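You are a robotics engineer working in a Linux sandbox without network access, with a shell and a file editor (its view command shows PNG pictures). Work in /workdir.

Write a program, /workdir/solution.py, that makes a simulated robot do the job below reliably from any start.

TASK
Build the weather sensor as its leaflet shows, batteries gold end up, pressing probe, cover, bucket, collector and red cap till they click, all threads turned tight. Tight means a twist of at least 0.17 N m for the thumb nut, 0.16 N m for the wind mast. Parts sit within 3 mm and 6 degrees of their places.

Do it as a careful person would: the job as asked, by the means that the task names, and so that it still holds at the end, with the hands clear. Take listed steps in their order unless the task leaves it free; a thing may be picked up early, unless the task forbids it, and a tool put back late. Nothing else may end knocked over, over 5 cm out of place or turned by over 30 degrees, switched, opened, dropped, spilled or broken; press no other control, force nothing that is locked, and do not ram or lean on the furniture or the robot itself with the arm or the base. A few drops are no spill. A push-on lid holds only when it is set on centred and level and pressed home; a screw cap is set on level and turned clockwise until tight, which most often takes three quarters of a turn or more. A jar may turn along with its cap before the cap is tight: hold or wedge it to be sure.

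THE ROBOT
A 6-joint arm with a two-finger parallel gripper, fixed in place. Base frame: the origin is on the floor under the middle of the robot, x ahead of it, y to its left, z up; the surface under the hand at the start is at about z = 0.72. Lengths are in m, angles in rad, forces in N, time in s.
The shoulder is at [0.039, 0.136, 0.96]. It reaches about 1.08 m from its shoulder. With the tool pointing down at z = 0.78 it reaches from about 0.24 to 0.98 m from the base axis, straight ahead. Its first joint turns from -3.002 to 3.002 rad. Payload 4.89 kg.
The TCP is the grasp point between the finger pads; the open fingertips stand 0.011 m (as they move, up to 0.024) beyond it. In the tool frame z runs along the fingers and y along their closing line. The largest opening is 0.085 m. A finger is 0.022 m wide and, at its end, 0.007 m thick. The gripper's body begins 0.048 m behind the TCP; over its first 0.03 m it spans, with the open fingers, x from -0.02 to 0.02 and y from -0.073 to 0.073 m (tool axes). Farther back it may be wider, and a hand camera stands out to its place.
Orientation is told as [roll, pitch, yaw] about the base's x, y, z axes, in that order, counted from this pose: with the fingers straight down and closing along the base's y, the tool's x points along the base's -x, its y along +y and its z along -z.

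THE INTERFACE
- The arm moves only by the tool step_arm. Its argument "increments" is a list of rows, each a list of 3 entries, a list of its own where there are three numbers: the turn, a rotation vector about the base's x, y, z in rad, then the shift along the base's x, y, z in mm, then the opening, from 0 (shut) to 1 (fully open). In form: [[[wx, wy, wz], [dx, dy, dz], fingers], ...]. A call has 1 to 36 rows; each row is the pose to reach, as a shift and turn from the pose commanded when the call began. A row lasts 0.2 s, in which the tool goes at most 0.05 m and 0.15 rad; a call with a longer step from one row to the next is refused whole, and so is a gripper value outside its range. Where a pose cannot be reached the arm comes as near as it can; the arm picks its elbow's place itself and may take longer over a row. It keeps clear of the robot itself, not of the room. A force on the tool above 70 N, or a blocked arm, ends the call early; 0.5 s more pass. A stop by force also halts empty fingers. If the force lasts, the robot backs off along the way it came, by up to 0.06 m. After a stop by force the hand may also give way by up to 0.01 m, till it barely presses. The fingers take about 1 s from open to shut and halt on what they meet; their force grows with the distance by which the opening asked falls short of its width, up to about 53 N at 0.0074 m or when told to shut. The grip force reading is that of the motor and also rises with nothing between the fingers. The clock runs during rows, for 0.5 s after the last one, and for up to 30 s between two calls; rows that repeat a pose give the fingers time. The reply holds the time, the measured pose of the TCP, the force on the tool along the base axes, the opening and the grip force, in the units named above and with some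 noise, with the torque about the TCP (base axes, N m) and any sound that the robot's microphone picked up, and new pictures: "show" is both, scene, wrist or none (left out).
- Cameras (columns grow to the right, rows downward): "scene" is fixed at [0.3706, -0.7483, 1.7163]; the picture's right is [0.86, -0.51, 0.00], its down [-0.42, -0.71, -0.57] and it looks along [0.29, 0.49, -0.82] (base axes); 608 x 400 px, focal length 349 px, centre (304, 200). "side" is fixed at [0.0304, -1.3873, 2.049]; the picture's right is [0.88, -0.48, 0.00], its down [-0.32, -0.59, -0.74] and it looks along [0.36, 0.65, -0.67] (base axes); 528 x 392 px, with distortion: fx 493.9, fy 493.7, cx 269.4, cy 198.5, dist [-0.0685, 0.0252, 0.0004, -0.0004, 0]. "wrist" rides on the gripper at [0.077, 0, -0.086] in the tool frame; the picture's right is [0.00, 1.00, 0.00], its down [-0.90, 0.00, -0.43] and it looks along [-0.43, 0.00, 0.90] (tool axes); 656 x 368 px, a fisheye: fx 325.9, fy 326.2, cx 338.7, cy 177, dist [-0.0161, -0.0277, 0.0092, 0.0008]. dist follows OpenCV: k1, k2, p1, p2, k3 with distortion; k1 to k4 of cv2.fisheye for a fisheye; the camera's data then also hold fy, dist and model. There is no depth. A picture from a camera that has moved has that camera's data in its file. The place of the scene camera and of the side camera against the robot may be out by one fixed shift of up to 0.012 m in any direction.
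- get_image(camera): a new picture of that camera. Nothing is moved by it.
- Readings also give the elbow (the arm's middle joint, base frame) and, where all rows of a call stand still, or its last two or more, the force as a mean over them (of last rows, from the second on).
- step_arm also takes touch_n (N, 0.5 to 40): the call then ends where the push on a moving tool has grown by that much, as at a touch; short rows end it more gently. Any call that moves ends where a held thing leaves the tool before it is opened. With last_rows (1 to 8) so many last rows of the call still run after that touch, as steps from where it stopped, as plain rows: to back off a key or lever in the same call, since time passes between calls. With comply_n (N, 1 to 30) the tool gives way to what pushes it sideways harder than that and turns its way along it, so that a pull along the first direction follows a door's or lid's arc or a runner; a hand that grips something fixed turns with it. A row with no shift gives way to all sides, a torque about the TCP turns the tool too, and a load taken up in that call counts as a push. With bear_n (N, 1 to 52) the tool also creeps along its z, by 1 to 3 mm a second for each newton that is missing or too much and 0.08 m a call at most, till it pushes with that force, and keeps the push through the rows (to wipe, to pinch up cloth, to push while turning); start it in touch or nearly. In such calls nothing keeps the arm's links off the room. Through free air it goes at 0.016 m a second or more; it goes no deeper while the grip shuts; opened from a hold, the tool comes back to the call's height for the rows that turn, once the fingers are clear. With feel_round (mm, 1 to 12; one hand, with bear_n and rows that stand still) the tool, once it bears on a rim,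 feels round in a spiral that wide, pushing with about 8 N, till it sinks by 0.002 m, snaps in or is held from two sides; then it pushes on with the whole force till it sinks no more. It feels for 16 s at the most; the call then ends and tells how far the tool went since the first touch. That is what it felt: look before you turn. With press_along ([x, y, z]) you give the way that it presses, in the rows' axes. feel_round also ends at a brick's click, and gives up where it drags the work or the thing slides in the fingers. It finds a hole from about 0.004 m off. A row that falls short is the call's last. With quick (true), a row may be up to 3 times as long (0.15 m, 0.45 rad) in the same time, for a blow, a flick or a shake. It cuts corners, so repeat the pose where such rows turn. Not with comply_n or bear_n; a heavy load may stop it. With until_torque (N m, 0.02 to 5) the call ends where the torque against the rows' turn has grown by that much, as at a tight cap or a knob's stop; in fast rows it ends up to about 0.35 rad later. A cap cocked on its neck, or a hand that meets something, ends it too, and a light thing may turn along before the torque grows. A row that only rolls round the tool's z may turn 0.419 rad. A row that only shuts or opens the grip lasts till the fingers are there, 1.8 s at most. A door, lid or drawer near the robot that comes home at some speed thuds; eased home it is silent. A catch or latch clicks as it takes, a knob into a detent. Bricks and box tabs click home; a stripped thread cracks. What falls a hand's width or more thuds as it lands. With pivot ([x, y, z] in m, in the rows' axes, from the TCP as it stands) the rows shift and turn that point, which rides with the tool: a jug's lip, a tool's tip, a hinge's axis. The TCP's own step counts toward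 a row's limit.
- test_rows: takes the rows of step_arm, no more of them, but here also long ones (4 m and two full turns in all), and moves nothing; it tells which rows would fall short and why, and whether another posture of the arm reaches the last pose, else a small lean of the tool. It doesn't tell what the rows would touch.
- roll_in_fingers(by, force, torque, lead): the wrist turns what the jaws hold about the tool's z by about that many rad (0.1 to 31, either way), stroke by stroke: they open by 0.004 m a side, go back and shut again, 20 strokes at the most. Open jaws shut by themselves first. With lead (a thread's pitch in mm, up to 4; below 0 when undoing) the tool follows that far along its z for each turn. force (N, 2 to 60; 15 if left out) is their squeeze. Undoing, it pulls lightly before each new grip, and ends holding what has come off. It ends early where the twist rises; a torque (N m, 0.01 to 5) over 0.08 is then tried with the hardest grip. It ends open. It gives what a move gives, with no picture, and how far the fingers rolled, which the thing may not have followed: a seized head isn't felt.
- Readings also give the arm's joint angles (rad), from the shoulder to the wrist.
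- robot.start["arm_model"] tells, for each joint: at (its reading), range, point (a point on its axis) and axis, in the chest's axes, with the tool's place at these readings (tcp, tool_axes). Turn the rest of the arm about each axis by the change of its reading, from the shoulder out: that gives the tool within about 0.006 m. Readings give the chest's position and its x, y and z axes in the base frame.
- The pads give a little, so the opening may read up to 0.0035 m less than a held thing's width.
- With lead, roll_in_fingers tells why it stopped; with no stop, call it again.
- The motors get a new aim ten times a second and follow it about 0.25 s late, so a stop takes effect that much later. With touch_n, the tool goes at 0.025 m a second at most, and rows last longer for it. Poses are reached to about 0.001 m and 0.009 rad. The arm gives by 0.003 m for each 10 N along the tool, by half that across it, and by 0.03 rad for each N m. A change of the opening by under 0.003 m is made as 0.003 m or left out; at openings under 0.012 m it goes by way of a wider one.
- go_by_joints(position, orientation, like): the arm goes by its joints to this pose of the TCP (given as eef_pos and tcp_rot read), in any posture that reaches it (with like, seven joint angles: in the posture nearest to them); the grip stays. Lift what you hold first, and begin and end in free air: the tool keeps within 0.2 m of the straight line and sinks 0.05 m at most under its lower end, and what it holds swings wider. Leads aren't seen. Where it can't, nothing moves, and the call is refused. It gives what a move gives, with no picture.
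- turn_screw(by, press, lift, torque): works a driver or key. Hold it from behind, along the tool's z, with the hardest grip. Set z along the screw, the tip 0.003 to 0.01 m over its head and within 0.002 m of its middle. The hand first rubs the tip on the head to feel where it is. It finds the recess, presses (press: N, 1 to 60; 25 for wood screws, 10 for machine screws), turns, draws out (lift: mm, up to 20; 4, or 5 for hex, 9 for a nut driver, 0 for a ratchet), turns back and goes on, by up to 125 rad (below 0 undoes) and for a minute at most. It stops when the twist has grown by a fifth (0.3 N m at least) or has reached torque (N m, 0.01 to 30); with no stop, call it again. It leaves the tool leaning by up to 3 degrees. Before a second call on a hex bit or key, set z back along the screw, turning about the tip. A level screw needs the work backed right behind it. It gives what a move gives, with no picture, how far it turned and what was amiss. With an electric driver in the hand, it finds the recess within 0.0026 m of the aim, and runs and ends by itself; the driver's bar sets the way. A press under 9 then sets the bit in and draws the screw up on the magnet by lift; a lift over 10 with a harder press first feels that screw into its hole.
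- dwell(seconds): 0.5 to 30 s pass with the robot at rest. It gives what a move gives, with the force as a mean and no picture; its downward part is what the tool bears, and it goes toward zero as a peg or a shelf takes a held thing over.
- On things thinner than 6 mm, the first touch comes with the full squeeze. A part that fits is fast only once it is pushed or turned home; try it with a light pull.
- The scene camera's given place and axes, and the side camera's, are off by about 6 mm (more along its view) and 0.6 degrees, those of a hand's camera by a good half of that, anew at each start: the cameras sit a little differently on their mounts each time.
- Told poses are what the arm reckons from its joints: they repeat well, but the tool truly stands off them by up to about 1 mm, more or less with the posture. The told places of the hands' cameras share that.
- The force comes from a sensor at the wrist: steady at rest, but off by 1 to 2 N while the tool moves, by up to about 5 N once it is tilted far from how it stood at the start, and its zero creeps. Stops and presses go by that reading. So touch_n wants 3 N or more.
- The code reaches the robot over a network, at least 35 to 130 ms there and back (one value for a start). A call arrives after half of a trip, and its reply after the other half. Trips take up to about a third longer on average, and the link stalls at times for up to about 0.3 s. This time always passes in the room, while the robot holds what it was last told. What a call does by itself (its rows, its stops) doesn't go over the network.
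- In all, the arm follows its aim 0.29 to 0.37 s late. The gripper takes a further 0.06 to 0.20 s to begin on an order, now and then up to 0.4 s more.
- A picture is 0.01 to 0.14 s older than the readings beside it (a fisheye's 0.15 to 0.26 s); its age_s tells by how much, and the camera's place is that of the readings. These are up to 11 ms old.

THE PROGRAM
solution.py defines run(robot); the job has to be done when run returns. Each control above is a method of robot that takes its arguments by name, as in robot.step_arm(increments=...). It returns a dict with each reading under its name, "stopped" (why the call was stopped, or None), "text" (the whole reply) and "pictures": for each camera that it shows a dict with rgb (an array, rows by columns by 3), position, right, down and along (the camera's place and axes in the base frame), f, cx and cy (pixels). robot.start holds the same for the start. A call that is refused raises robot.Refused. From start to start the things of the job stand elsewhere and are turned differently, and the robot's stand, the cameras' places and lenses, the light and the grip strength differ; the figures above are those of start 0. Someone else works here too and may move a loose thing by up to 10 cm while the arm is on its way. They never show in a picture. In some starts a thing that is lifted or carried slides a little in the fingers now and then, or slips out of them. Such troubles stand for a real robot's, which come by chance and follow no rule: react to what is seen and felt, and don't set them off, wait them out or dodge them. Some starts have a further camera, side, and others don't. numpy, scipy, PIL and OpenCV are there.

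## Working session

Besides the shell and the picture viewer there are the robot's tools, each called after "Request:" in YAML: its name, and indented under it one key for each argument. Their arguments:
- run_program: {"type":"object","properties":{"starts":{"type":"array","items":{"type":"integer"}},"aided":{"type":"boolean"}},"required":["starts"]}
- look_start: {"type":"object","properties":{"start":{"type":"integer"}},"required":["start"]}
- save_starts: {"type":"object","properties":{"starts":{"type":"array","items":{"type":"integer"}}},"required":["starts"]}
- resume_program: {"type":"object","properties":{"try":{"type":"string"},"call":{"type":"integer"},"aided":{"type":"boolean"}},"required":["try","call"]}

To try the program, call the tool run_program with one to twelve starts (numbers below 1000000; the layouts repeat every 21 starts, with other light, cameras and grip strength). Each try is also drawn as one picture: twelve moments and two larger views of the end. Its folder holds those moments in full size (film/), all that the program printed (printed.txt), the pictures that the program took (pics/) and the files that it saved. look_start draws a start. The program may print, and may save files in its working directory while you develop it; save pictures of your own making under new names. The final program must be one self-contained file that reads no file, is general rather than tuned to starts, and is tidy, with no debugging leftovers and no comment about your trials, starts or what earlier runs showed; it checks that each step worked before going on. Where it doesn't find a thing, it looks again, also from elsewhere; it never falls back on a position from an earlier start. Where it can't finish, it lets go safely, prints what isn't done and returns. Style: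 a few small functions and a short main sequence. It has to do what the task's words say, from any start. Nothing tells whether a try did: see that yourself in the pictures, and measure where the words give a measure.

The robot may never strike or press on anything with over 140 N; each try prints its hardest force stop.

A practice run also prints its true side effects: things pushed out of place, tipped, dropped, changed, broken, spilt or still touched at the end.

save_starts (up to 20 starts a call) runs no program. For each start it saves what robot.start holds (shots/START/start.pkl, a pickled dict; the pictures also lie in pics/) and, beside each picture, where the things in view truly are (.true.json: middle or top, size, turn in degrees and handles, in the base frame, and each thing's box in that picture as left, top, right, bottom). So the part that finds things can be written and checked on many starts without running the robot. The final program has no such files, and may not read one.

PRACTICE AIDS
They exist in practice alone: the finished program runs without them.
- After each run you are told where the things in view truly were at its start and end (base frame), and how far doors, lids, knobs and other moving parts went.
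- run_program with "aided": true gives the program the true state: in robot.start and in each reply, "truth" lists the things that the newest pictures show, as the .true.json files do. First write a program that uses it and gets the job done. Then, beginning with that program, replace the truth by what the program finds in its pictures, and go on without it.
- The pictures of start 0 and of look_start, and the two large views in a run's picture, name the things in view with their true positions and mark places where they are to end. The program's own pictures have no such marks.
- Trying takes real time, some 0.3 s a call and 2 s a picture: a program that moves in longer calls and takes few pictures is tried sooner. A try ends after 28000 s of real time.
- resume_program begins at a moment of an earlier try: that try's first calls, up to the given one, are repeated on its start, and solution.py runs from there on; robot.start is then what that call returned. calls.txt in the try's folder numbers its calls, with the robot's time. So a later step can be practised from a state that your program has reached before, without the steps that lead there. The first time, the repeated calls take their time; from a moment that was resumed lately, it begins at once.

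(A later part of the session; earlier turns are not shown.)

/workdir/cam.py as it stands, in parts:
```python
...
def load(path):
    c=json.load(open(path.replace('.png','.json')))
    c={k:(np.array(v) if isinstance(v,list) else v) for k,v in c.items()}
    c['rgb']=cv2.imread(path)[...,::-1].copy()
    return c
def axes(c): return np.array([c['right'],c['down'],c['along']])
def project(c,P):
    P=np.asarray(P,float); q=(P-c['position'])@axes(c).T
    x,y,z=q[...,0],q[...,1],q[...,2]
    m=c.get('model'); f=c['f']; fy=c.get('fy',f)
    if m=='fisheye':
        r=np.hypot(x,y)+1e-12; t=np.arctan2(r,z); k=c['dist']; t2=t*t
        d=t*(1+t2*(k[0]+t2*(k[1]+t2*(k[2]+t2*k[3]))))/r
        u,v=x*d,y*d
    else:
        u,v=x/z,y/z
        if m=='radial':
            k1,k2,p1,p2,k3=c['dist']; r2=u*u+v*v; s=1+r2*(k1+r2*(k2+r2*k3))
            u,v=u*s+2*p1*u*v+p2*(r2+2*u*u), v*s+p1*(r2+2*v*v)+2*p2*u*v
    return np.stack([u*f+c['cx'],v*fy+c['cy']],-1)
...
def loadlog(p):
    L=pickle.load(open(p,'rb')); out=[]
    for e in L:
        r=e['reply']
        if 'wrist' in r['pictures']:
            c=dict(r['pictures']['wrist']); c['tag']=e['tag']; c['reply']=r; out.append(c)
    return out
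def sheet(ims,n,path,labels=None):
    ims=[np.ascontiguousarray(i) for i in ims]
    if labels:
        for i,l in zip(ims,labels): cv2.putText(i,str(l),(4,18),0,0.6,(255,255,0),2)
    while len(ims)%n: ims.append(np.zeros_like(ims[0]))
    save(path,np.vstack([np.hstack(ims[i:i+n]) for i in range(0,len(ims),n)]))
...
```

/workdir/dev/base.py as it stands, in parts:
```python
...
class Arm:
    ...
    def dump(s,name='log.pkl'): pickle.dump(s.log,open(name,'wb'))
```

View /workdir/v/a.png

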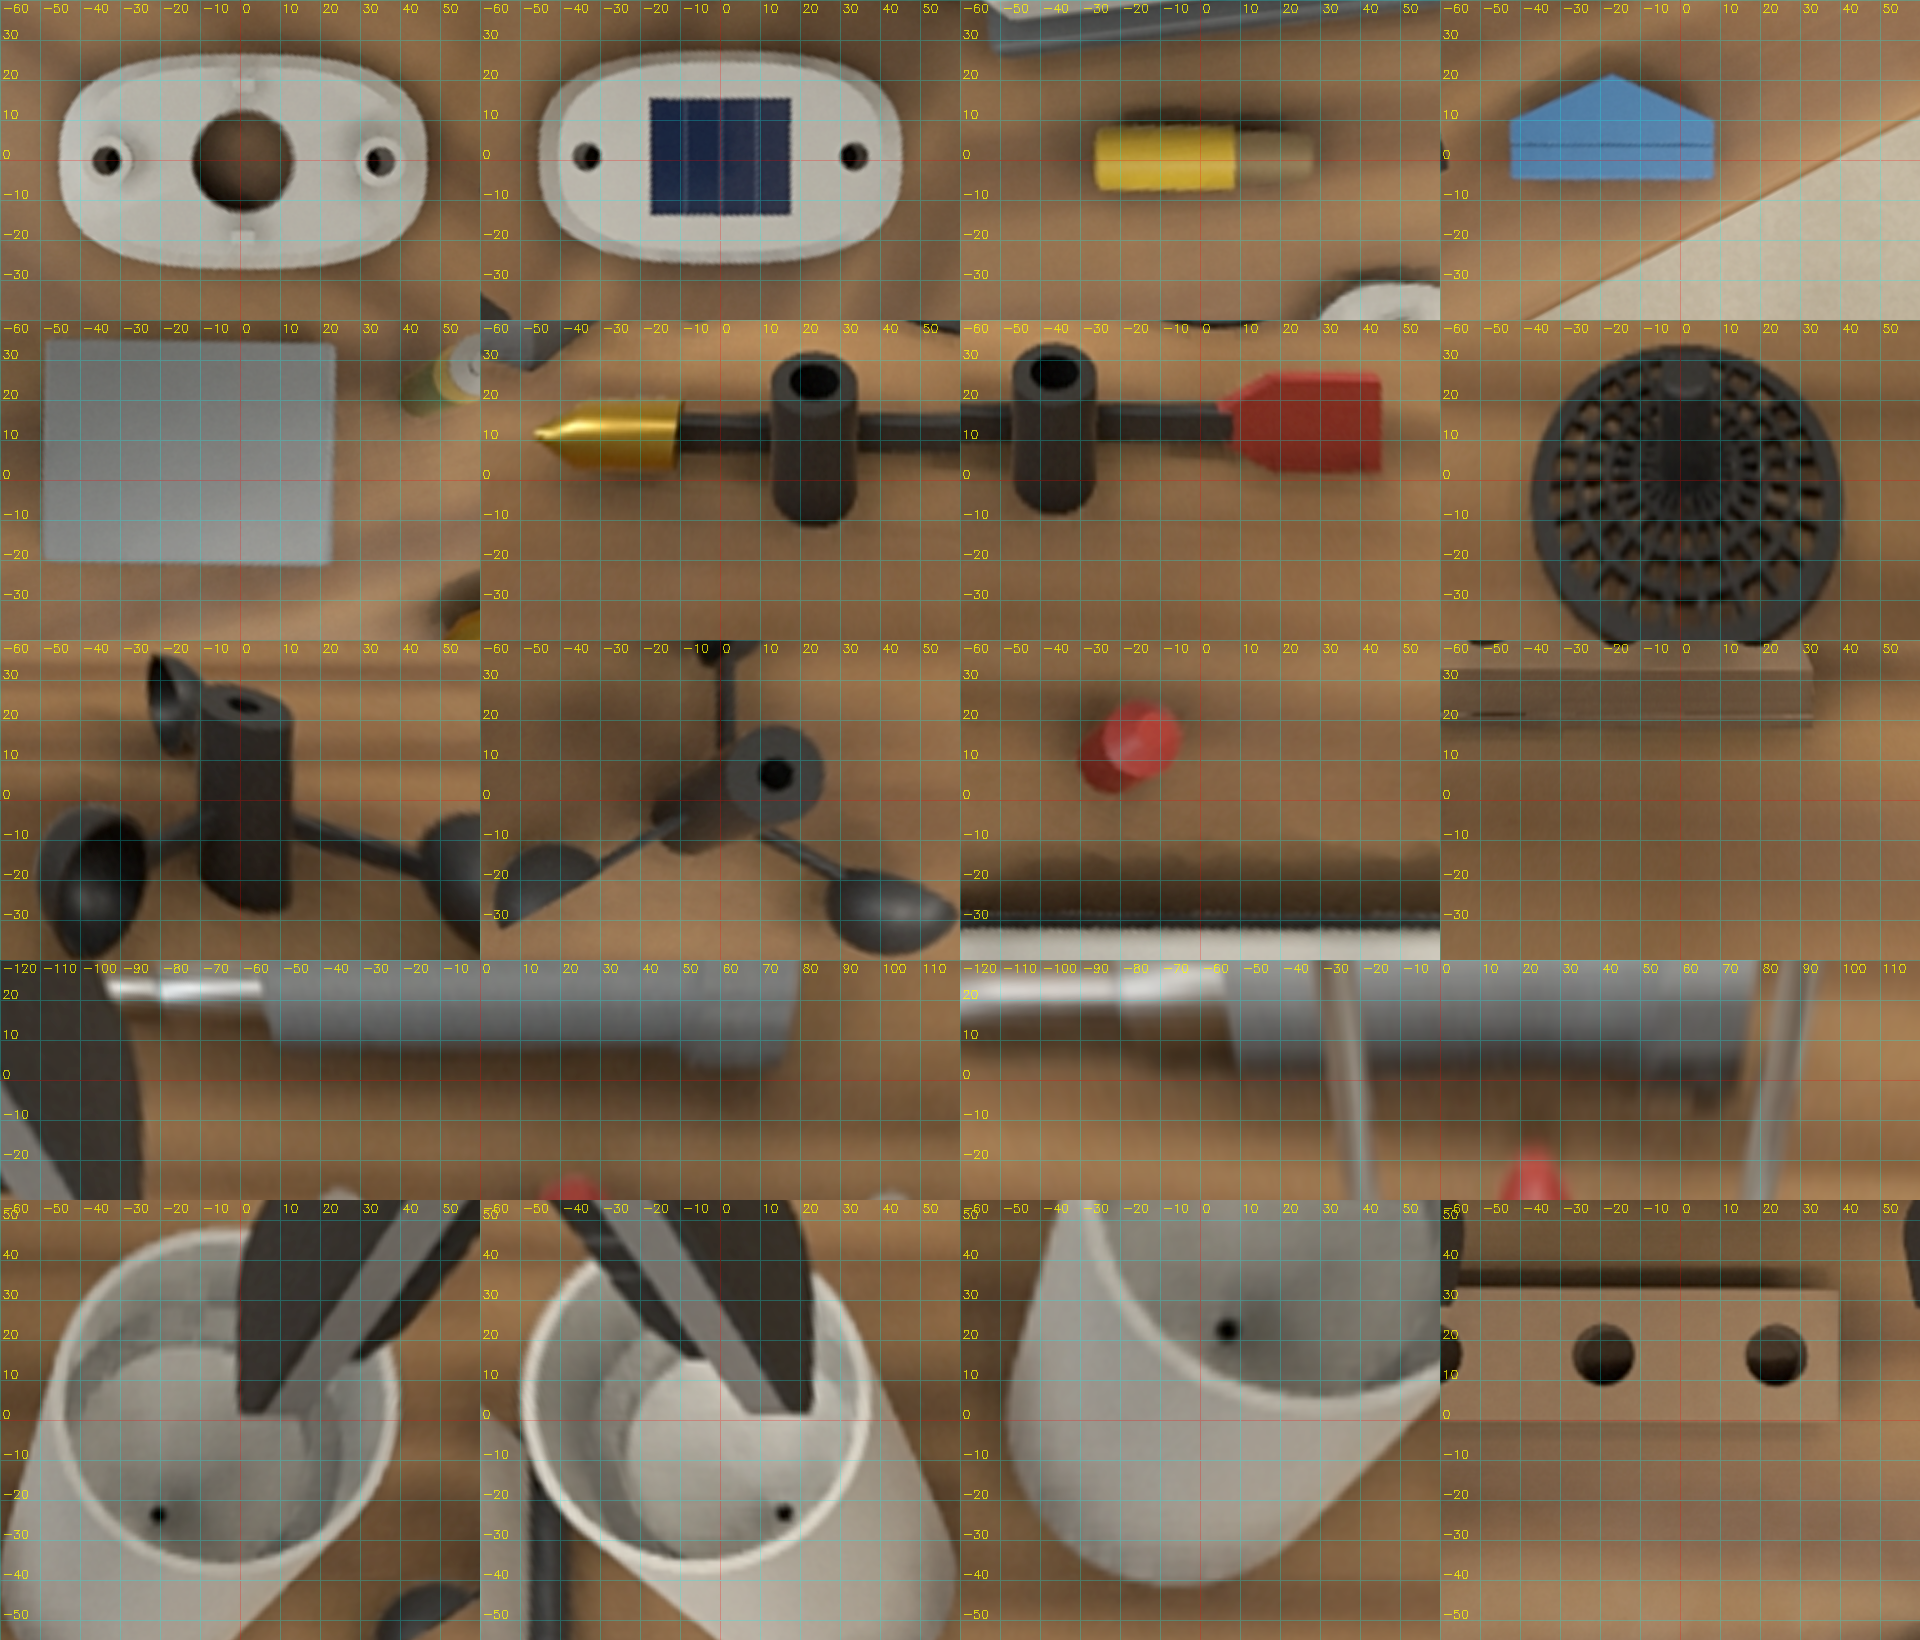

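```bash
cd /workdir; mkdir -p src; cat > src/a_geometry.py <<'E'
import cv2
import numpy as np
from scipy.spatial import ConvexHull
from scipy.spatial.transform import Rotation

MM = 1e-3
X, Y, Z = np.eye(3)


# ---------------------------------------------------------------- poses (4 x 4 matrices, metres)

def shift(*offset):
    pose = np.eye(4)
    pose[:3, 3] = np.ravel(offset)
    return pose


def turn(rotvec):
    pose = np.eye(4)
    pose[:3, :3] = Rotation.from_rotvec(rotvec).as_matrix()
    return pose


def inverse(pose):
    return np.linalg.inv(pose)


def carry(pose, points):
    return points @ pose[:3, :3].T + pose[:3, 3]


def nudge(pose, step):
    """The pose shifted by step[:3] and turned about its own origin by step[3:], in base axes."""
    moved = turn(step[3:]) @ pose
    moved[:3, 3] = pose[:3, 3] + step[:3]
    return moved


def gap(start, end):
    """The step that nudges start to end."""
    rotvec = Rotation.from_matrix(end[:3, :3] @ start[:3, :3].T).as_rotvec()
    return np.r_[end[:3, 3] - start[:3, 3], rotvec]


def unit(vectors):
    return vectors / (np.linalg.norm(vectors, axis=-1, keepdims=True) + 1e-12)


# ---------------------------------------------------------------- solids

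class Piece:
    """A convex solid of one colour, given by its corners in mm."""

    def __init__(self, colour, *corners):
        self.colour = colour
        self.points = np.vstack(corners) * MM
        self.planes = np.unique(ConvexHull(self.points).equations.round(7), axis=0)
        self.middle = (self.points.min(0) + self.points.max(0)) / 2
        self.radius = np.linalg.norm(self.points - self.middle, axis=1).max()

    def entry(self, origin, rays):
        """How far each ray goes till it enters the piece (inf where it misses)."""
        depth = np.full(len(rays), np.inf)
        to = self.middle - origin
        near = np.flatnonzero(to @ to - np.maximum(rays @ to, 0) ** 2 < self.radius ** 2)
        if len(near):
            slope = rays[near] @ self.planes[:, :3].T + 1e-12
            cross = -(self.planes @ np.r_[origin, 1]) / slope
            enter = np.where(slope < 0, cross, 0).max(1)
            leave = np.where(slope > 0, cross, np.inf).min(1)
            depth[near] = np.where(enter < leave, enter, np.inf)
        return depth


def oval(a, b, z, at=(0, 0), power=2.0, corners=40):
    angle = np.arange(corners) * 2 * np.pi / corners
    c, s = np.cos(angle), np.sin(angle)
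    return np.c_[at[0] + a * np.sign(c) * abs(c) ** (2 / power),
                 at[1] + b * np.sign(s) * abs(s) ** (2 / power), np.full(corners, z)]


def lathe(*profile, at=(0, 0), corners=40):
    """Corners of a round solid through (radius, height) pairs."""
    return np.vstack([oval(r, r, z, at, corners=corners) for r, z in profile])


def spot(radius, z, at=(0, 0)):
    """A round mark on a top face, such as the mouth of a hole."""
    return lathe((radius, z), (radius, z + 0.05), at=at, corners=24)


def box(xs, ys, zs):
    return np.array([(x, y, z) for x in xs for y in ys for z in zs], float)


def both(value):
    return -value, value


class Body:
    """A shape (a list of pieces) at a pose."""

    def __init__(self, kind, pieces, pose):
        self.kind, self.pieces, self.pose = kind, pieces, pose

    def at(self, pose):
        return Body(self.kind, self.pieces, pose)


def first_hit(origin, rays, bodies):
    """For each ray the depth of the first piece on its way, and that piece's number among all."""
    depth, number, count = np.full(len(rays), np.inf), np.full(len(rays), -1), 0
    for body in bodies:
        start, along = carry(inverse(body.pose), origin), rays @ body.pose[:3, :3]
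        for piece in body.pieces:
            entry = piece.entry(start, along)
            closer = entry < depth
            depth[closer], number[closer] = entry[closer], count
            count += 1
    return depth, number
E
cat > dev/dimfit.py <<'E'
import sys; sys.path[:0]=['/workdir','/workdir/src']
from a_geometry import *
import cam as K
PAL=dict(wood=(140,100,62),white=(190,186,175),grey=(105,107,108),black=(40,38,36),hole=(20,18,16),green=(40,90,45),yellow=(200,160,35),gold=(175,145,60),red=(160,40,30),blue=(50,105,160),navy=(35,40,65),steel=(150,148,142),bronze=(130,100,58),block=(145,108,75))
FEAT=np.array([[.2,.2,.2],[.7,-.7,0],[0,.7,-.7]])
class V:
    def __init__(s,c):
        s.c=c; s.told=np.eye(4); s.told[:3,:3]=Rotation.from_matrix(K.axes(c).T).as_matrix(); s.told[:3,3]=c['position']
        s.feat=c['rgb'].astype(np.float32)@FEAT.T.astype(np.float32)
        s.i=dict(c); s.i.update(position=np.zeros(3),right=X,down=Y,along=Z)
        m=np.ones(c['rgb'].shape[:2],np.uint8)
        for poly in ([(100,368),(125,300),(190,290),(205,255),(225,222),(262,222),(262,250),(245,300),(240,368)],[(590,368),(590,300),(510,290),(490,255),(470,222),(435,222),(435,250),(450,300),(455,368)]):
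            cv2.fillPoly(m,[np.array(poly)],0)
        cv2.fillPoly(m,[np.array([(40,368),(50,290),(150,270),(180,220),(235,220),(235,368)])],0)
        m[355:]=0; m[:4]=0; m[:,:60]=0; m[:,600:]=0
        s.ok=m
    def pix(s,T,P): return K.project(s.i,carry(inverse(T),P))
    def rays(s,T,uv): return K.rays(s.i,uv)@T[:3,:3].T
def outline(v,T,body,others=(),sp=2.5):
    o=carry(inverse(body.pose),T[:3,3]); S=[]
    for k,p in enumerate(body.pieces):
        w=unit(p.middle-o); a=unit(np.cross(w,[.3,.5,.81])); b=np.cross(w,a); d=p.points-o
        flat=np.c_[d@a,d@b]/(d@w)[:,None]
        h=cv2.convexHull((flat*1000).astype(np.float32),returnPoints=False).ravel(); h2=np.roll(h,-1)
        L=np.linalg.norm(unit(d[h])-unit(d[h2]),axis=1)*326; cum=np.r_[0,np.cumsum(L)]
        t=np.arange(sp/2,cum[-1],sp); i=np.searchsorted(cum,t)-1; f=(t-cum[i])/L[i]
        S.append(np.c_[np.full(len(t),k),h[i],h2[i],f])
    S=np.vstack(S); off=np.r_[0,np.cumsum([len(p.points) for p in body.pieces])]; k=S[:,0].astype(int)
    i,j,f=S[:,1].astype(int)+off[k],S[:,2].astype(int)+off[k],S[:,3:]
    A=np.vstack([p.points for p in body.pieces]); P=carry(body.pose,A[i]*(1-f)+A[j]*f); Q=P+1e-4*unit((A[j]-A[i])@body.pose[:3,:3].T)
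    uv=v.pix(T,P); t=unit(v.pix(T,Q)-uv); n=np.c_[t[:,1],-t[:,0]]
    mid=v.pix(T,carry(body.pose,np.array([p.middle for p in body.pieces])))[k]
    for kk in set(k):
        m=k==kk
        if np.sum(np.sign(np.sum(n[m]*(uv-mid)[m],1)))<0: n[m]*=-1
    B=[body,*others]; col=np.array([p.colour for b in B for p in b.pieces]+['wood'])
    _,ins=first_hit(T[:3,3],v.rays(T,uv-.4*n),B); _,out=first_hit(T[:3,3],v.rays(T,uv+.4*n),B);_,out2=first_hit(T[:3,3],v.rays(T,uv+2.5*n),B)
    x,y=np.clip(uv[:,0],0,655).astype(int),np.clip(uv[:,1],0,367).astype(int)
    good=(ins==k)&(col[ins]!=col[out])&(col[out]==col[out2])&(v.ok[y,x]>0)
    con=np.array([PAL[a] for a in col[ins]],float)-np.array([PAL[a] for a in col[out]],float)
    return i[good],j[good],f[good],uv[good],n[good],unit(con@FEAT.T)[good],k[good]
def edges(v,uv,n,con,reach):
    s=np.arange(-reach-2,reach+2.01,.5); at=(uv[:,None]+s[None,:,None]*n[:,None]).astype(np.float32)
    pr=np.einsum('nsc,nc->ns',cv2.remap(v.feat,at[...,0],at[...,1],cv2.INTER_LINEAR),con)
    g=pr[:,:-5]+pr[:,1:-4]-pr[:,5:]-pr[:,4:-1]; sc=(s[:-5]+s[5:])/2
    b=np.argmax((g*np.exp(-.5*(sc/reach)**2))[:,1:-1],1)+1; r=np.arange(len(b))
    l,m,h=g[r,b-1],g[r,b],g[r,b+1]; ok=(m>=l)&(m>=h)&(m>8)
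    return sc[b]+.25*(h-l)/np.maximum(2*m-l-h,1e-6)*ok,ok
def fit(views,make,par,free,mount=np.eye(4),reaches=(8,5,3,2,2,2),verbose=True,prior=None):
    """make(par)->(pieces,pose); par dict in mm/deg; c0..c5 mount correction"""
    par=dict(par)
    for q in range(6): par.setdefault(f'c{q}',0.)
    def M(p): return mount@nudge(np.eye(4),np.array([p['c0']*MM,p['c1']*MM,p['c2']*MM,*np.radians([p['c3'],p['c4'],p['c5']])]))
    def world(p): pcs,pose=make(p); return carry(pose,np.vstack([x.points for x in pcs]))
    p0=dict(par)
    for reach in reaches:
        body=Body('x',*make(par)); O=[]
        for v in views:
            i,j,f,uv,n,con,k=outline(v,v.told@M(par),body)
            if len(i)==0: continue
            d,ok=edges(v,uv,n,con,reach); O.append((v,i[ok],j[ok],f[ok],(uv+d[:,None]*n)[ok],n[ok],k[ok]))
        def res(p):
            A=world(p); m=M(p)
            return np.concatenate([np.sum((v.pix(v.told@m,A[i]*(1-f)+A[j]*f)-t)*n,1) for v,i,j,f,t,n,k in O])
        r=res(par); J=np.array([(res({**par,q:par[q]+.02})-r)/.02 for q in free]).T
        x=np.zeros(len(free)); W=np.diag([1/(prior or {}).get(q,4.)**2 for q in free]); d0=np.array([par[q]-p0[q] for q in free])
        for _ in range(8):
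            e=r+J@x; w=1/(1+(e/(reach*.2))**2)**2; H=(J.T*w)@J+W; x=-np.linalg.solve(H,(J.T*w)@r+W@d0)
        for q,dx in zip(free,x): par[q]+=dx
    e=r+J@x; sd=np.sqrt(np.diag(np.linalg.inv(H)))*.3
    if verbose:
        print('n',len(e),'mad',np.median(abs(e)).round(3),' '.join(f'{q}={par[q]:.2f}({s:.2f})' for q,s in zip(free,sd)))
    return par,M(par),O
def draw(v,T,body,O=None,w=330,h=220,s=3,at=None):
    i,j,f,uv,n,con,k=outline(v,T,body); d,ok=edges(v,uv,n,con,2)
    c=np.int32(v.pix(T,carry(body.pose,np.array([p.middle for p in body.pieces]).mean(0)) if at is None else np.array(at)))
    x0,y0=np.clip(c[0]-w//2,0,656-w),np.clip(c[1]-h//2,0,368-h)
    im=cv2.resize((255*(v.c['rgb'][y0:y0+h,x0:x0+w]/255.)**.8).astype(np.uint8),None,fx=s,fy=s,interpolation=cv2.INTER_CUBIC)
    for p,g,dd in zip(uv,ok,d): cv2.circle(im,tuple(np.int32((p-(x0,y0)+.5)*s*4-2)),5,(0,255,0) if g and abs(dd)<.7 else (255,0,255),-1,cv2.LINE_AA,2)
    return im[::-1,::-1]
def flat(p): return shift(p['x']*MM,p['y']*MM,p['z']*MM)@turn(Z*np.radians(p['yaw']))
E
cat > dev/f1.py <<'E'
from dimfit import *
C=K.loadlog('/workdir/runs/004_start0/log.pkl'); Vs=[V(c) for c in C]
def bracket(p):
    d=p['deck']; c=p['ch']
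    P=[Piece('grey',box(both(p['fl']),both(p['fw']),(0,p['fh']-1)),box(both(p['fl']-1),both(p['fw']-1),(p['fh'],))),
       Piece('white',box(both(p['l']),both(p['w']-c),(p['fh'],d-c)),box(both(p['l']-c),both(p['w']),(p['fh'],d-c)),box(both(p['l']-c),both(p['w']-c),(d,))),
       Piece('grey',lathe((p['sr'],d),(p['sr'],d+p['sh']),at=(p['su'],0))),
       Piece('grey',box((p['hu']-p['hl'],p['hu']+p['hl']),both(p['hw']),(d,d+p['hh']))),
       *[Piece('hole',spot(p['br'],d+p['hh'],(p['hu'],k*p['bp']))) for k in (-1,0,1)],
       Piece('grey',lathe((p['rr'],d),(p['rr'],d+p['rh']),at=(p['ru'],0))),
       Piece('steel',lathe((p['tr'],d),(p['tr'],d+p['th']),at=(p['tu'],0))),
       *[Piece('steel',lathe((p['or'],d),(p['or'],p['oh']),at=(p['su']+k*p['op'],0))) for k in (-1,1)]]
    return P,flat(p)
p=dict(x=755,y=-200,z=720,yaw=-90,deck=40,ch=1.5,fl=195,fw=55,fh=12,l=190,w=48,sr=11.5,sh=10,su=-133,hu=-33,hl=13,hw=33,hh=28,br=7.7,bp=21,rr=37.5,rh=10,ru=136,tr=4.5,th=18,tu=37,oh=142,op=34); p['or']=3
cs=[f'c{i}' for i in range(6)]
vs=Vs[:18]
p,M,O=fit(vs,bracket,p,['x','y','yaw','z']+cs,reaches=(10,8,6,4))
p,M,O=fit(vs,bracket,p,[k for k in p if k not in('fl','z')],reaches=(6,4,3,2,2,2))
import pickle; pickle.dump((p,M),open('/workdir/dev/cal0.pkl','wb'))
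for v,i,j,f,t,n,k in O:
    A=carry(flat(p),np.vstack([x.points for x in bracket(p)[0]])); e=np.sum((v.pix(v.told@M,A[i]*(1-f)+A[j]*f)-t)*n,1)
    g=abs(e)<1.5; print(v.c['tag'],len(e),np.median(abs(e)).round(2),np.linalg.lstsq(n[g],e[g],rcond=None)[0].round(2))
b=Body('b',*bracket(p))
K.sheet([draw(vs[i],vs[i].told@M,b,w=480,h=300,s=2,at=(0.755,y,0.77)) for i,y in [(1,-.19),(5,-.33),(15,-.1),(17,-.3)]],2,'/workdir/v/a.png')
E
cd dev; time python3 f1.py
```

```text
n 10287 mad 0.515 x=755.02(0.00) y=-198.29(0.01) yaw=-90.06(0.00) z=718.46(0.02) c0=1.02(0.02) c1=-0.49(0.02) c2=-3.67(0.02) c3=-0.02(0.01) c4=0.03(0.00) c5=-0.13(0.00)
n 10483 mad 0.208 x=755.19(0.00) y=-200.28(0.01) yaw=-90.02(0.00) deck=41.15(0.02) ch=2.83(0.03) fw=54.20(0.01) fh=18.08(0.02) l=189.82(0.02) w=47.83(0.01) sr=11.78(0.02) sh=8.39(0.06) su=-134.87(0.02) hu=-34.89(0.02) hl=12.90(0.01) hw=32.84(0.02) hh=25.72(0.02) br=7.70(0.01) bp=20.99(0.02) rr=39.09(0.01) rh=6.56(0.05) ru=134.98(0.02) tr=4.86(0.02) th=16.52(0.08) tu=36.94(0.03) oh=141.35(0.06) op=33.97(0.01) or=2.96(0.01) c0=1.28(0.02) c1=-0.89(0.02) c2=-2.60(0.02) c3=-0.15(0.01) c4=-0.05(0.00) c5=-0.14(0.00)
rods 636 0.25 [-0.21 -0.2 ]
hold 813 0.18 [ 0.15 -0.01]
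ring 550 0.19 [-0.18 -0.17]
rods 449 0.16 [0.06 0.18]
hold 706 0.17 [-0.06 -0.05]
ring 510 0.24 [0.09 0.51]
rods 606 0.19 [0.05 0.12]
hold 563 0.32 [ 0.36 -0.13]
ring 367 0.25 [ 0.23 -0.39]
rods 637 0.24 [-0.21  0.05]
hold 760 0.21 [-0.08 -0.  ]
ring 671 0.17 [-0.02 -0.03]
rodstop 444 0.29 [0.17 0.26]
holdtop 666 0.22 [-0.06 -0.06]
ringtop 431 0.25 [-0.14 -0.28]
rodsside 555 0.18 [ 0.08 -0.05]
holdside 749 0.17 [-0.02 -0.09]
ringside 370 0.23 [0.08 0.24]
real	0m6.385s
user	0m6.077s
sys	0m0.559s
```

View /workdir/v/a.png

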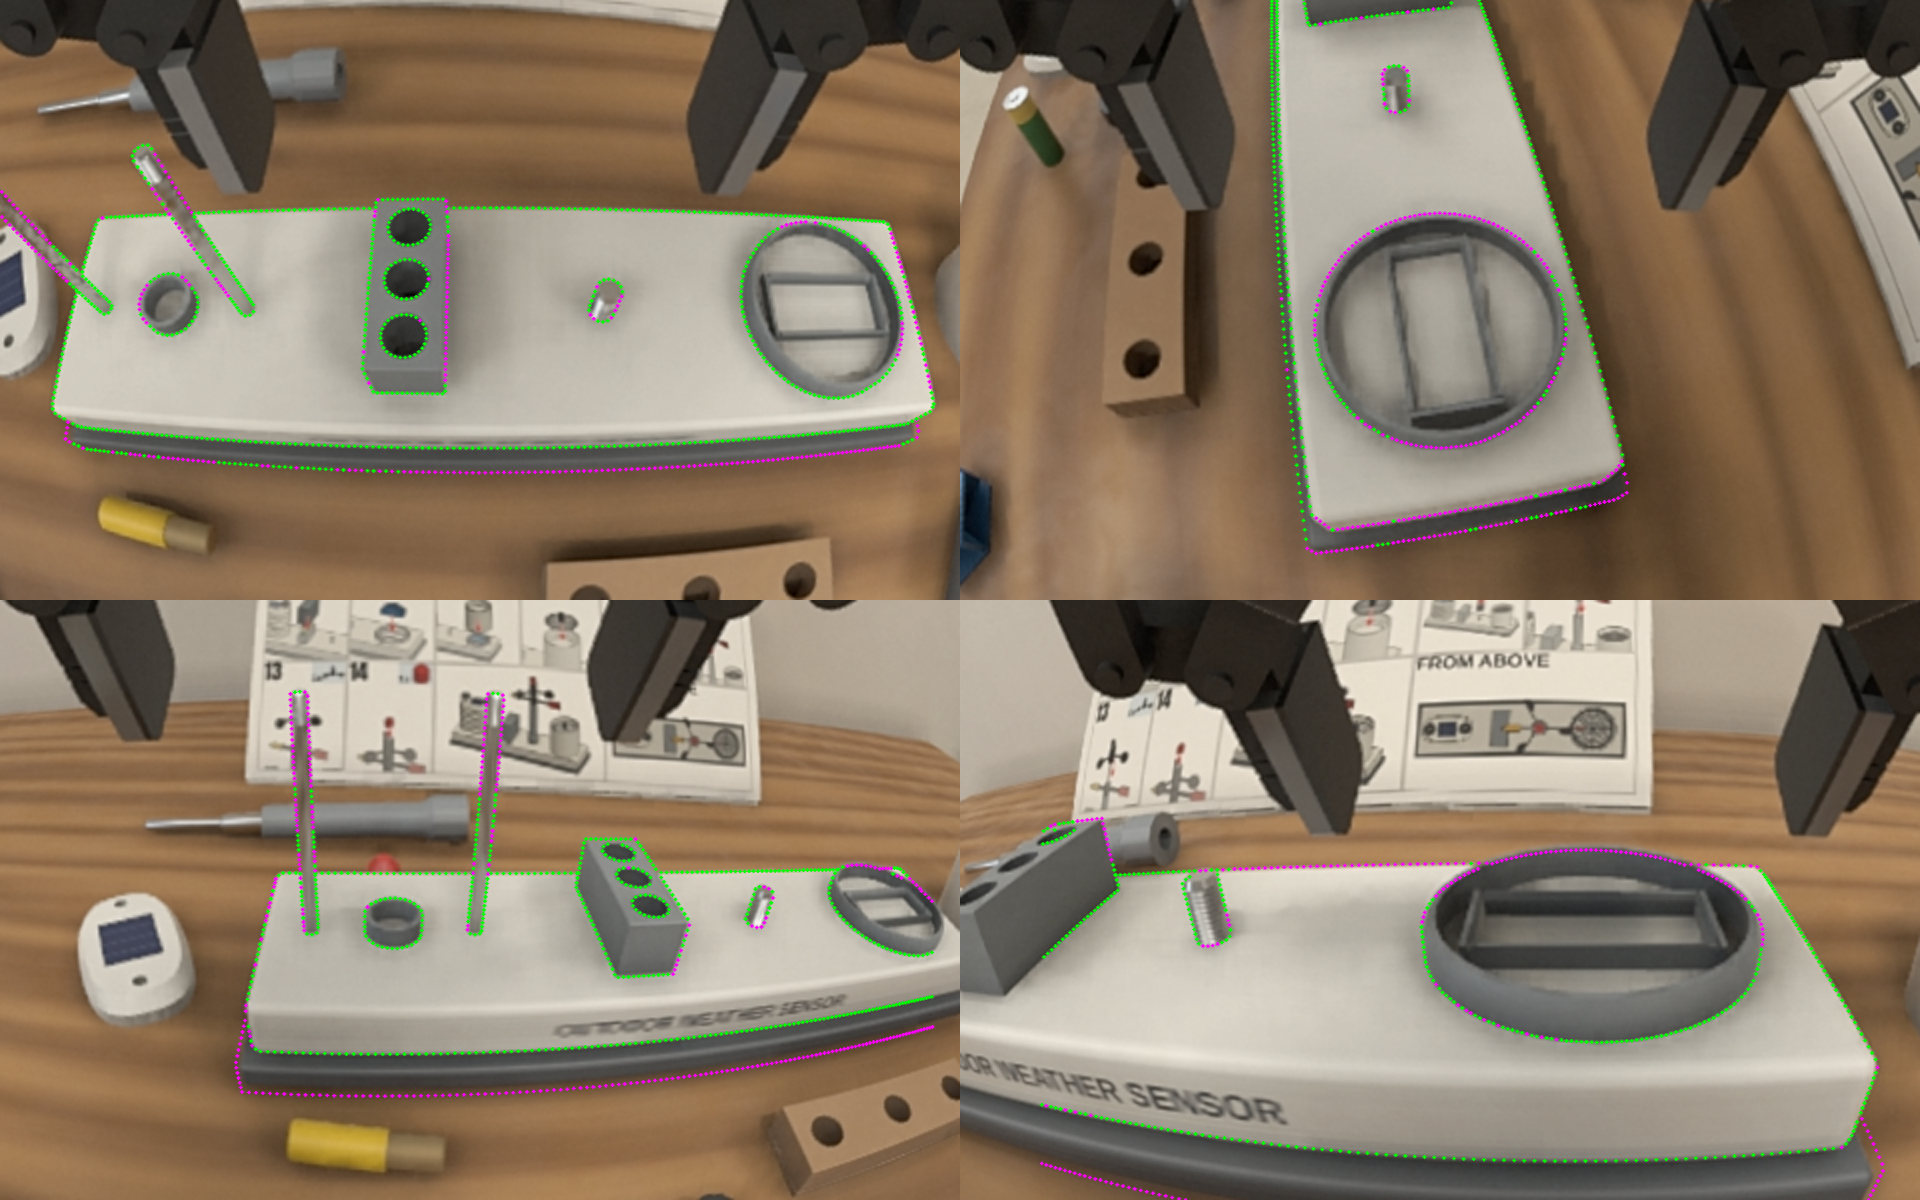

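```bash
cd /workdir/dev; cat > f1.py <<'E'
from dimfit import *
C=K.loadlog('/workdir/runs/004_start0/log.pkl'); Vs=[V(c) for c in C]
def slab(xs,ys,zs,r):
    ball=np.array([(a,b,c) for a in (-1,0,1) for b in (-1,0,1) for c in (-1,0,1) if a or b or c],float)
    inner=box((xs[0]+r,xs[1]-r),(ys[0]+r,ys[1]-r),(zs[0]+r,zs[1]-r))
    return (inner[:,None]+r*unit(ball)).reshape(-1,3)
def bracket(p):
    d=p['deck']
    P=[Piece('grey',slab(both(p['fl']),both(p['fw']),(p['f0'],p['fh']),p['fr'])),
       Piece('white',slab(both(p['l']),both(p['w']),(p['fh']-8,d),p['ch'])),
       Piece('grey',lathe((p['sr'],d),(p['sr'],d+p['sh']),at=(p['su'],0))),
       Piece('grey',box((p['hu']-p['hl'],p['hu']+p['hl']),both(p['hw']),(d,d+p['hh']))),
       *[Piece('hole',spot(p['br'],d+p['hh'],(p['hu'],k*p['bp']))) for k in (-1,0,1)],
       Piece('grey',lathe((p['rr'],d),(p['rr'],d+p['rh0']),(p['rr2'],d+p['rh']),at=(p['ru'],0))),
       Piece('steel',lathe((p['tr'],d),(p['tr'],d+p['th']),at=(p['tu'],0))),
       *[Piece('steel',lathe((p['or'],d),(p['or'],p['oh']),at=(p['su']+k*p['op'],0))) for k in (-1,1)]]
    return P,flat(p)
p=dict(x=755,y=-200,z=720,yaw=-90,deck=40,ch=3,fl=195,fw=55,fh=16,f0=1,fr=2,l=190,w=48,sr=11.8,sh=8.5,su=-135,hu=-35,hl=13,hw=33,hh=26,br=7.7,bp=21,rr=39.2,rr2=38,rh0=7,rh=10,ru=135,tr=5,th=16.5,tu=37,oh=141,op=34,c0=1.2,c1=-.9,c2=-2.6,c3=-.15,c4=0,c5=-.14); p['or']=3
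cs=[f'c{i}' for i in range(6)]
vs=Vs[:18]
p,M,O=fit(vs,bracket,p,[k for k in p if k not in('z',)],reaches=(6,4,3,3,2,2,2))
import pickle; pickle.dump((p,M),open('/workdir/dev/cal0.pkl','wb'))
for v,i,j,f,t,n,k in O:
    A=carry(flat(p),np.vstack([x.points for x in bracket(p)[0]])); e=np.sum((v.pix(v.told@M,A[i]*(1-f)+A[j]*f)-t)*n,1)
    g=abs(e)<1.5; print(v.c['tag'],len(e),np.median(abs(e)).round(2),np.linalg.lstsq(n[g],e[g],rcond=None)[0].round(2), end=' | ')
    q,_,_=fit([v],bracket,p,['x','y','yaw','z'],reaches=(2,2),verbose=False); print([round(float(q[a]-p[a]),2) for a in ['x','y','z','yaw']])
E
time python3 f1.py
```

```text
n 10358 mad 0.188 x=755.19(0.00) y=-200.47(0.01) yaw=-90.03(0.00) deck=39.78(0.02) ch=4.22(0.05) fl=195.10(0.02) fw=55.11(0.02) fh=14.63(0.13) f0=1.69(0.08) fr=3.79(0.12) l=190.03(0.02) w=48.05(0.01) sr=11.86(0.02) sh=8.14(0.06) su=-135.06(0.02) hu=-35.09(0.01) hl=12.93(0.01) hw=32.85(0.02) hh=25.53(0.02) br=7.70(0.01) bp=20.98(0.02) rr=39.18(0.01) rr2=36.83(0.06) rh0=5.18(0.07) rh=8.98(0.05) ru=134.78(0.02) tr=4.84(0.02) th=16.40(0.08) tu=36.71(0.03) oh=139.84(0.05) op=33.97(0.01) c0=1.37(0.02) c1=-0.86(0.02) c2=-2.58(0.02) c3=-0.14(0.01) c4=-0.07(0.00) c5=-0.15(0.00) or=2.97(0.01)
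rods 541 0.27 [-0.36 -0.24] | [0.43, 0.21, -0.54, -0.05]
hold 754 0.2 [0.09 0.02] | [0.13, -0.16, -0.39, 0.05]
ring 452 0.23 [-0.18 -0.14] | [0.25, 0.28, -0.24, 0.04]
rods 465 0.15 [0.09 0.13] | [-0.09, -0.13, -0.01, -0.08]
hold 708 0.12 [0.02 0.02] | [0.02, 0.13, -0.21, 0.02]
ring 528 0.16 [0.12 0.28] | [0.04, -0.22, -0.27, 0.02]
rods 627 0.15 [-0.07  0.11] | [0.04, 0.18, 0.02, -0.02]
hold 696 0.25 [ 0.25 -0.09] | [-0.23, -0.03, 0.2, -0.03]
ring 378 0.18 [ 0.09 -0.25] | [-0.01, -0.34, -0.0, -0.01]
rods 589 0.18 [-0.12  0.06] | [0.29, 0.03, 0.44, 0.0]
hold 684 0.2 [-0.11  0.  ] | [0.18, -0.07, 0.4, 0.01]
ring 551 0.16 [-0.08 -0.05] | [-0.02, -0.08, 0.02, 0.01]
rodstop 477 0.26 [0.12 0.28] | [-0.31, -0.23, -0.08, 0.02]
holdtop 713 0.19 [-0.08  0.01] | [-0.01, 0.07, 0.09, 0.04]
ringtop 455 0.19 [-0.12 -0.25] | [0.13, 0.1, 0.13, 0.02]
rodsside 580 0.15 [0.03 0.01] | [0.27, -0.08, -0.22, -0.02]
holdside 761 0.2 [-0.07 -0.12] | [0.11, 0.07, 0.02, 0.07]
ringside 399 0.25 [-0.27  0.21] | [0.16, 0.17, -0.3, -0.01]
real	0m8.300s
user	0m8.063s
sys	0m0.360s
```

```bash
cd /workdir/dev; cat >> dimfit.py <<'E'
def slab(xs,ys,zs,r):
    ball=np.array([(a,b,c) for a in (-1,0,1) for b in (-1,0,1) for c in (-1,0,1) if a or b or c],float)
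    inner=box((xs[0]+r,xs[1]-r),(ys[0]+r,ys[1]-r),(zs[0]+r,zs[1]-r))
    return (inner[:,None]+r*unit(ball)).reshape(-1,3)
E
cat > f2.py <<'E'
from dimfit import *
import pickle,glob
C=K.loadlog('/workdir/runs/004_start0/log.pkl'); Vs=[V(c) for c in C]
W=[V(K.load(f)) for f in sorted(glob.glob('/workdir/runs/003_start0/pics/*_wrist.png'))[10:]]
_,M=pickle.load(open('cal0.pkl','rb'))
ims=[]
def go(name,make,p,idx,fixed=('z',),show=(0,1),extra=(),reaches=(10,8,5,3,2,2),first=('x','y','yaw')):
    vs=[Vs[i] for i in idx]+[W[i] for i in extra]
    p,_,_=fit(vs,make,p,[k for k in first if k not in fixed],M,reaches=(14,10,8,5),verbose=False,prior=dict(x=30,y=30,yaw=30))
    print(name,end=': ')
    p,_,O=fit(vs,make,p,[k for k in p if k not in fixed and not(k[0]=='c' and k[1:].isdigit())],M,reaches=reaches)
    for i in show: ims.append(draw(vs[i],vs[i].told@M,Body('b',*make(p)),w=240,h=170,s=2))
    return p
def plate(p):
    return [Piece('white',oval(p['a'],p['b'],0,power=p['n']/10),oval(p['a'],p['b'],p['h0'],power=p['n']/10),oval(p['a']-p['d'],p['b']-p['d'],p['h1'],power=p['n']/10)),
      Piece('hole',spot(p['r'],p['h1'])),*[Piece('white',lathe((6.5,p['h1']),(6.5,p['h2']),at=(k*p['u'],0))) for k in(-1,1)],*[Piece('hole',spot(p['hr'],p['h2'],(k*p['u'],0))) for k in(-1,1)]],flat(p)
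go('plate',plate,dict(x=692,y=215,z=720,yaw=-57,a=48,b=28,n=27,h0=7,h1=12,d=4,r=13,h2=15,u=34,hr=3.7),[18,19,20],extra=[2],show=(1,))
def roof(p):
    return [Piece('white',oval(p['a'],p['b'],0,power=p['n']/10),oval(p['a'],p['b'],p['h0'],power=p['n']/10),oval(p['a']-p['d'],p['b']-p['d'],p['h1'],power=p['n']/10)),
      Piece('navy',box(both(p['pl']),both(p['pw']),(p['h1'],p['h1']+.1))),*[Piece('hole',spot(p['hr'],p['h1'],(k*p['u'],0))) for k in(-1,1)]],flat(p)
go('roof',roof,dict(x=779,y=63,z=720,yaw=-154,a=48,b=28,n=27,h0=7,h1=14,d=5,pl=18,pw=15,u=34,hr=3.7),[21,22,23],show=(1,))
def batt(p): return [Piece('green',lathe((p['r'],0),(p['r'],p['h0']))),Piece('gold',lathe((p['r'],p['h0']),(p['r'],p['h1']))),Piece('steel',spot(p['r'],p['h1']))],flat(p)
go('batt',batt,dict(x=585,y=-8,z=720,yaw=0,r=7.1,h0=38,h1=49),[27,28,29],fixed=('z','yaw'),show=(1,))
def lie(p,h): return flat(p)@shift(0,0,h*MM)@turn(Y*np.radians(90+p.get('pitch',0)))
def probe(p): return [Piece('yellow',lathe((p['r']-1.5,0),(p['r'],1.5),(p['r'],p['h0']))),Piece('bronze',lathe((p['r2'],p['h0']),(p['r2'],p['h1']-1),(p['r2']-1,p['h1'])))],lie(p,8)
go('probe',probe,dict(x=672,y=-28,z=720,yaw=-97,r=8,h0=34,r2=6.5,h1=54),[30,31,32],show=(1,))
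def nut(p): return [Piece('black',lathe((p['r'],0),(p['r'],p['h'])))],flat(p)
go('nut',nut,dict(x=619,y=-170,z=720,yaw=0,r=12.3,h=16),[35,32,30,31],extra=[6,4,5],fixed=('z','yaw'),show=(4,))
def bucket(p):
    return [Piece('blue',box(both(p['l']),both(p['w']),(0,p['h0'])),box((0,),both(p['w']),(p['h1'],)))],flat(p)@shift(0,0,p['w']*MM)@turn(X*-np.pi/2)
go('bucket',bucket,dict(x=536,y=-372,z=720,yaw=-118,l=25,w=10.5,h0=14,h1=26),[36,37,38],show=(1,2))
def cover(p): return [Piece('grey',slab(both(p['l']),both(p['w']),(0,p['h']),p['r']))],flat(p)@shift(0,0,p['w']*MM)@turn(X*-np.pi/2)
go('cover',cover,dict(x=602,y=-447,z=720,yaw=-108,l=36.5,w=15.5,h=56,r=1.5),[39,40,41],show=(1,),extra=[7,8,10])
def vane(p):
    side=lambda pts,z: carry(shift(0,0,z)@turn(Y*np.pi/2),pts)
    return [Piece('black',lathe((p['r'],0),(p['r'],p['h']))),Piece('hole',spot(p['hr'],p['h'])),Piece('black',box((p['g0'],p['t0']),both(p['bw']),(p['m']-p['bh'],p['m']+p['bh']))),
      Piece('yellow',side(lathe((p['gr'],p['g0']),(p['gr'],p['g1']),(.5,p['g2'])),p['m'])),
      Piece('red',box((p['t0'],),both(p['tw']),(p['m']-3,p['m']+3)),box((p['t1'],p['t2']),both(p['tw']),(p['m']-p['th'],p['m']+p['th'])))],flat(p)
go('vane',vane,dict(x=557,y=-572,z=720,yaw=-87,r=10.5,h=26,hr=6,g0=-33,g1=-55,g2=-70,gr=6.5,m=13,bw=1.5,bh=3,t0=42,t1=56,t2=84,tw=1.5,th=12),[42,43,44],extra=[9],show=(1,))
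def guard(p): return [Piece('black',lathe((p['r'],0),(p['r'],p['h0']))),Piece('black',lathe((p['r2'],p['h0']),(p['r2'],p['h1'])))],flat(p)
go('guard',guard,dict(x=654,y=-627,z=720,yaw=0,r=39,h0=3,r2=6,h1=27),[45,46,47,43],fixed=('z','yaw','r2','h1'),extra=[10,9],show=(3,))
def rotor(p):
    P=[Piece('black',lathe((p['r'],0),(p['r'],p['h']))),Piece('hole',spot(p['hr'],p['h']))]
    for k in range(3):
        T=turn(Z*k*2*np.pi/3); R=p['cr']
        P.append(Piece('black',carry(T,box((0,p['u']-R+1),both(1.6),(p['m']-1.6,p['m']+1.6)))))
        P.append(Piece('black',carry(T@shift(p['u'],p['v'],p['m'])@turn(X*np.pi/2),lathe(*[(R*np.cos(a),R*np.sin(a)) for a in (0,.4,.8,1.2,1.5)],corners=20))))
    return P,flat(p)
go('rotor',rotor,dict(x=766,y=-622,z=720,yaw=1,r=10.5,h=44,hr=3.7,u=52,v=0,m=15,cr=13),[48,49,50],extra=[10],show=(0,2))
def coll(p): return [Piece('white',lathe((p['r'],0),(p['r2'],p['h']),corners=64))],flat(p)
go('coll',coll,dict(x=771,y=-483,z=720,yaw=0,r=43,r2=43,h=80),[48,51,52,53],fixed=('z','yaw'),extra=[8,10,7,6,0],show=(4,))
def cap(p): return [Piece('red',lathe((p['r'],0),(p['r'],p['h0']),(p['r2'],p['h1'])))],flat(p)
go('cap',cap,dict(x=850,y=-61,z=720,yaw=0,r=8,h0=13,h1=17,r2=3),[54,57,0,12,9,3,6,58],fixed=('z','yaw'),show=(1,))
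def mast(p):
    return [Piece('grey',lathe((p['r0'],0),(p['r0'],p['h0']),(p['r1'],p['h1']))),Piece('grey',lathe((p['r1'],p['h1']),(p['r1'],p['h2']))),
      Piece('steel',lathe((p['r2'],p['h2']),(p['r2'],p['h3']))),Piece('steel',lathe((p['r3'],p['h3']),(p['r3'],p['h4'])))],lie(p,p['r0'])
go('mast',mast,dict(x=908,y=-117,z=720,yaw=88,pitch=1,r0=14,h0=20,h1=26,r1=11,h2=130,r2=5,h3=157,r3=3,h4=208),[57,54,0,12,15,58,3,6,9,1],extra=[0,4],show=(0,4))
K.sheet(ims,4,'/workdir/v/a.png')
E
time python3 f2.py
```

```text
plate: n 815 mad 0.168 x=691.74(0.01) y=215.15(0.01) yaw=-57.08(0.03) a=48.02(0.03) b=28.09(0.02) n=27.77(0.08) h0=6.68(0.06) h1=11.25(0.03) d=4.40(0.06) r=13.22(0.02) h2=14.73(0.04) u=33.92(0.03) hr=3.56(0.02)
roof: n 760 mad 0.13 x=778.80(0.01) y=63.42(0.01) yaw=-153.83(0.03) a=48.14(0.03) b=28.18(0.02) n=27.58(0.09) h0=6.56(0.10) h1=13.67(0.03) d=4.24(0.05) pl=17.78(0.02) pw=14.80(0.02) u=33.98(0.03) hr=3.55(0.02)
batt: n 154 mad 0.182 x=585.30(0.03) y=-7.99(0.03) r=6.75(0.02) h0=35.78(0.07) h1=47.86(0.05)
probe: n 134 mad 0.153 x=671.75(0.06) y=-28.38(0.05) yaw=-96.54(0.16) r=7.61(0.03) h0=34.15(0.07) r2=7.43(0.19) h1=53.10(0.35)
nut: n 188 mad 0.244 x=619.65(0.03) y=-170.34(0.04) r=12.27(0.03) h=15.41(0.07)
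bucket: n 264 mad 0.126 x=535.24(0.02) y=-374.17(0.02) yaw=-117.95(0.06) l=25.95(0.03) w=10.51(0.02) h0=15.14(0.05) h1=27.09(0.05)
cover: n 653 mad 0.129 x=600.51(0.02) y=-446.62(0.02) yaw=-108.86(0.03) l=36.65(0.02) w=16.79(0.02) h=56.26(0.04) r=2.09(0.07)
vane: n 655 mad 0.168 x=556.80(0.02) y=-572.30(0.02) yaw=-86.64(0.02) r=10.93(0.02) h=25.26(0.04) hr=6.25(0.03) g0=-34.52(0.08) g1=-52.37(0.38) g2=-68.28(0.23) gr=6.57(0.04) m=12.33(0.03) bw=2.00(0.03) bh=3.39(0.04) t0=42.15(0.09) t1=55.79(0.20) t2=83.56(0.06) tw=1.53(0.02) th=11.70(0.05)
guard: n 505 mad 0.169 x=653.97(0.03) y=-627.90(0.02) r=38.78(0.02) h0=2.00(0.07)
rotor: n 709 mad 0.261 x=765.93(0.02) y=-621.47(0.02) yaw=-2.32(0.07) r=10.61(0.03) h=43.44(0.05) hr=3.60(0.06) u=49.84(0.03) v=2.66(0.07) m=17.21(0.03) cr=14.69(0.02)
coll: n 803 mad 0.231 x=767.67(0.02) y=-483.98(0.02) r=43.25(0.02) r2=42.72(0.02) h=85.25(0.03)
cap: n 218 mad 0.192 x=850.52(0.04) y=-62.29(0.04) r=8.81(0.03) h0=12.97(0.12) h1=18.25(0.38) r2=3.90(0.55)
mast: n 1394 mad 0.181 x=906.10(0.03) y=-115.91(0.04) yaw=88.88(0.02) pitch=1.79(0.02) r0=14.96(0.02) h0=21.78(0.18) h1=28.58(0.24) r1=10.95(0.01) h2=129.92(0.06) r2=1.30(0.03) h3=157.08(0.29) r3=1.27(0.03) h4=207.37(0.71)
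real	0m6.544s
user	0m5.723s
sys	0m0.467s
```

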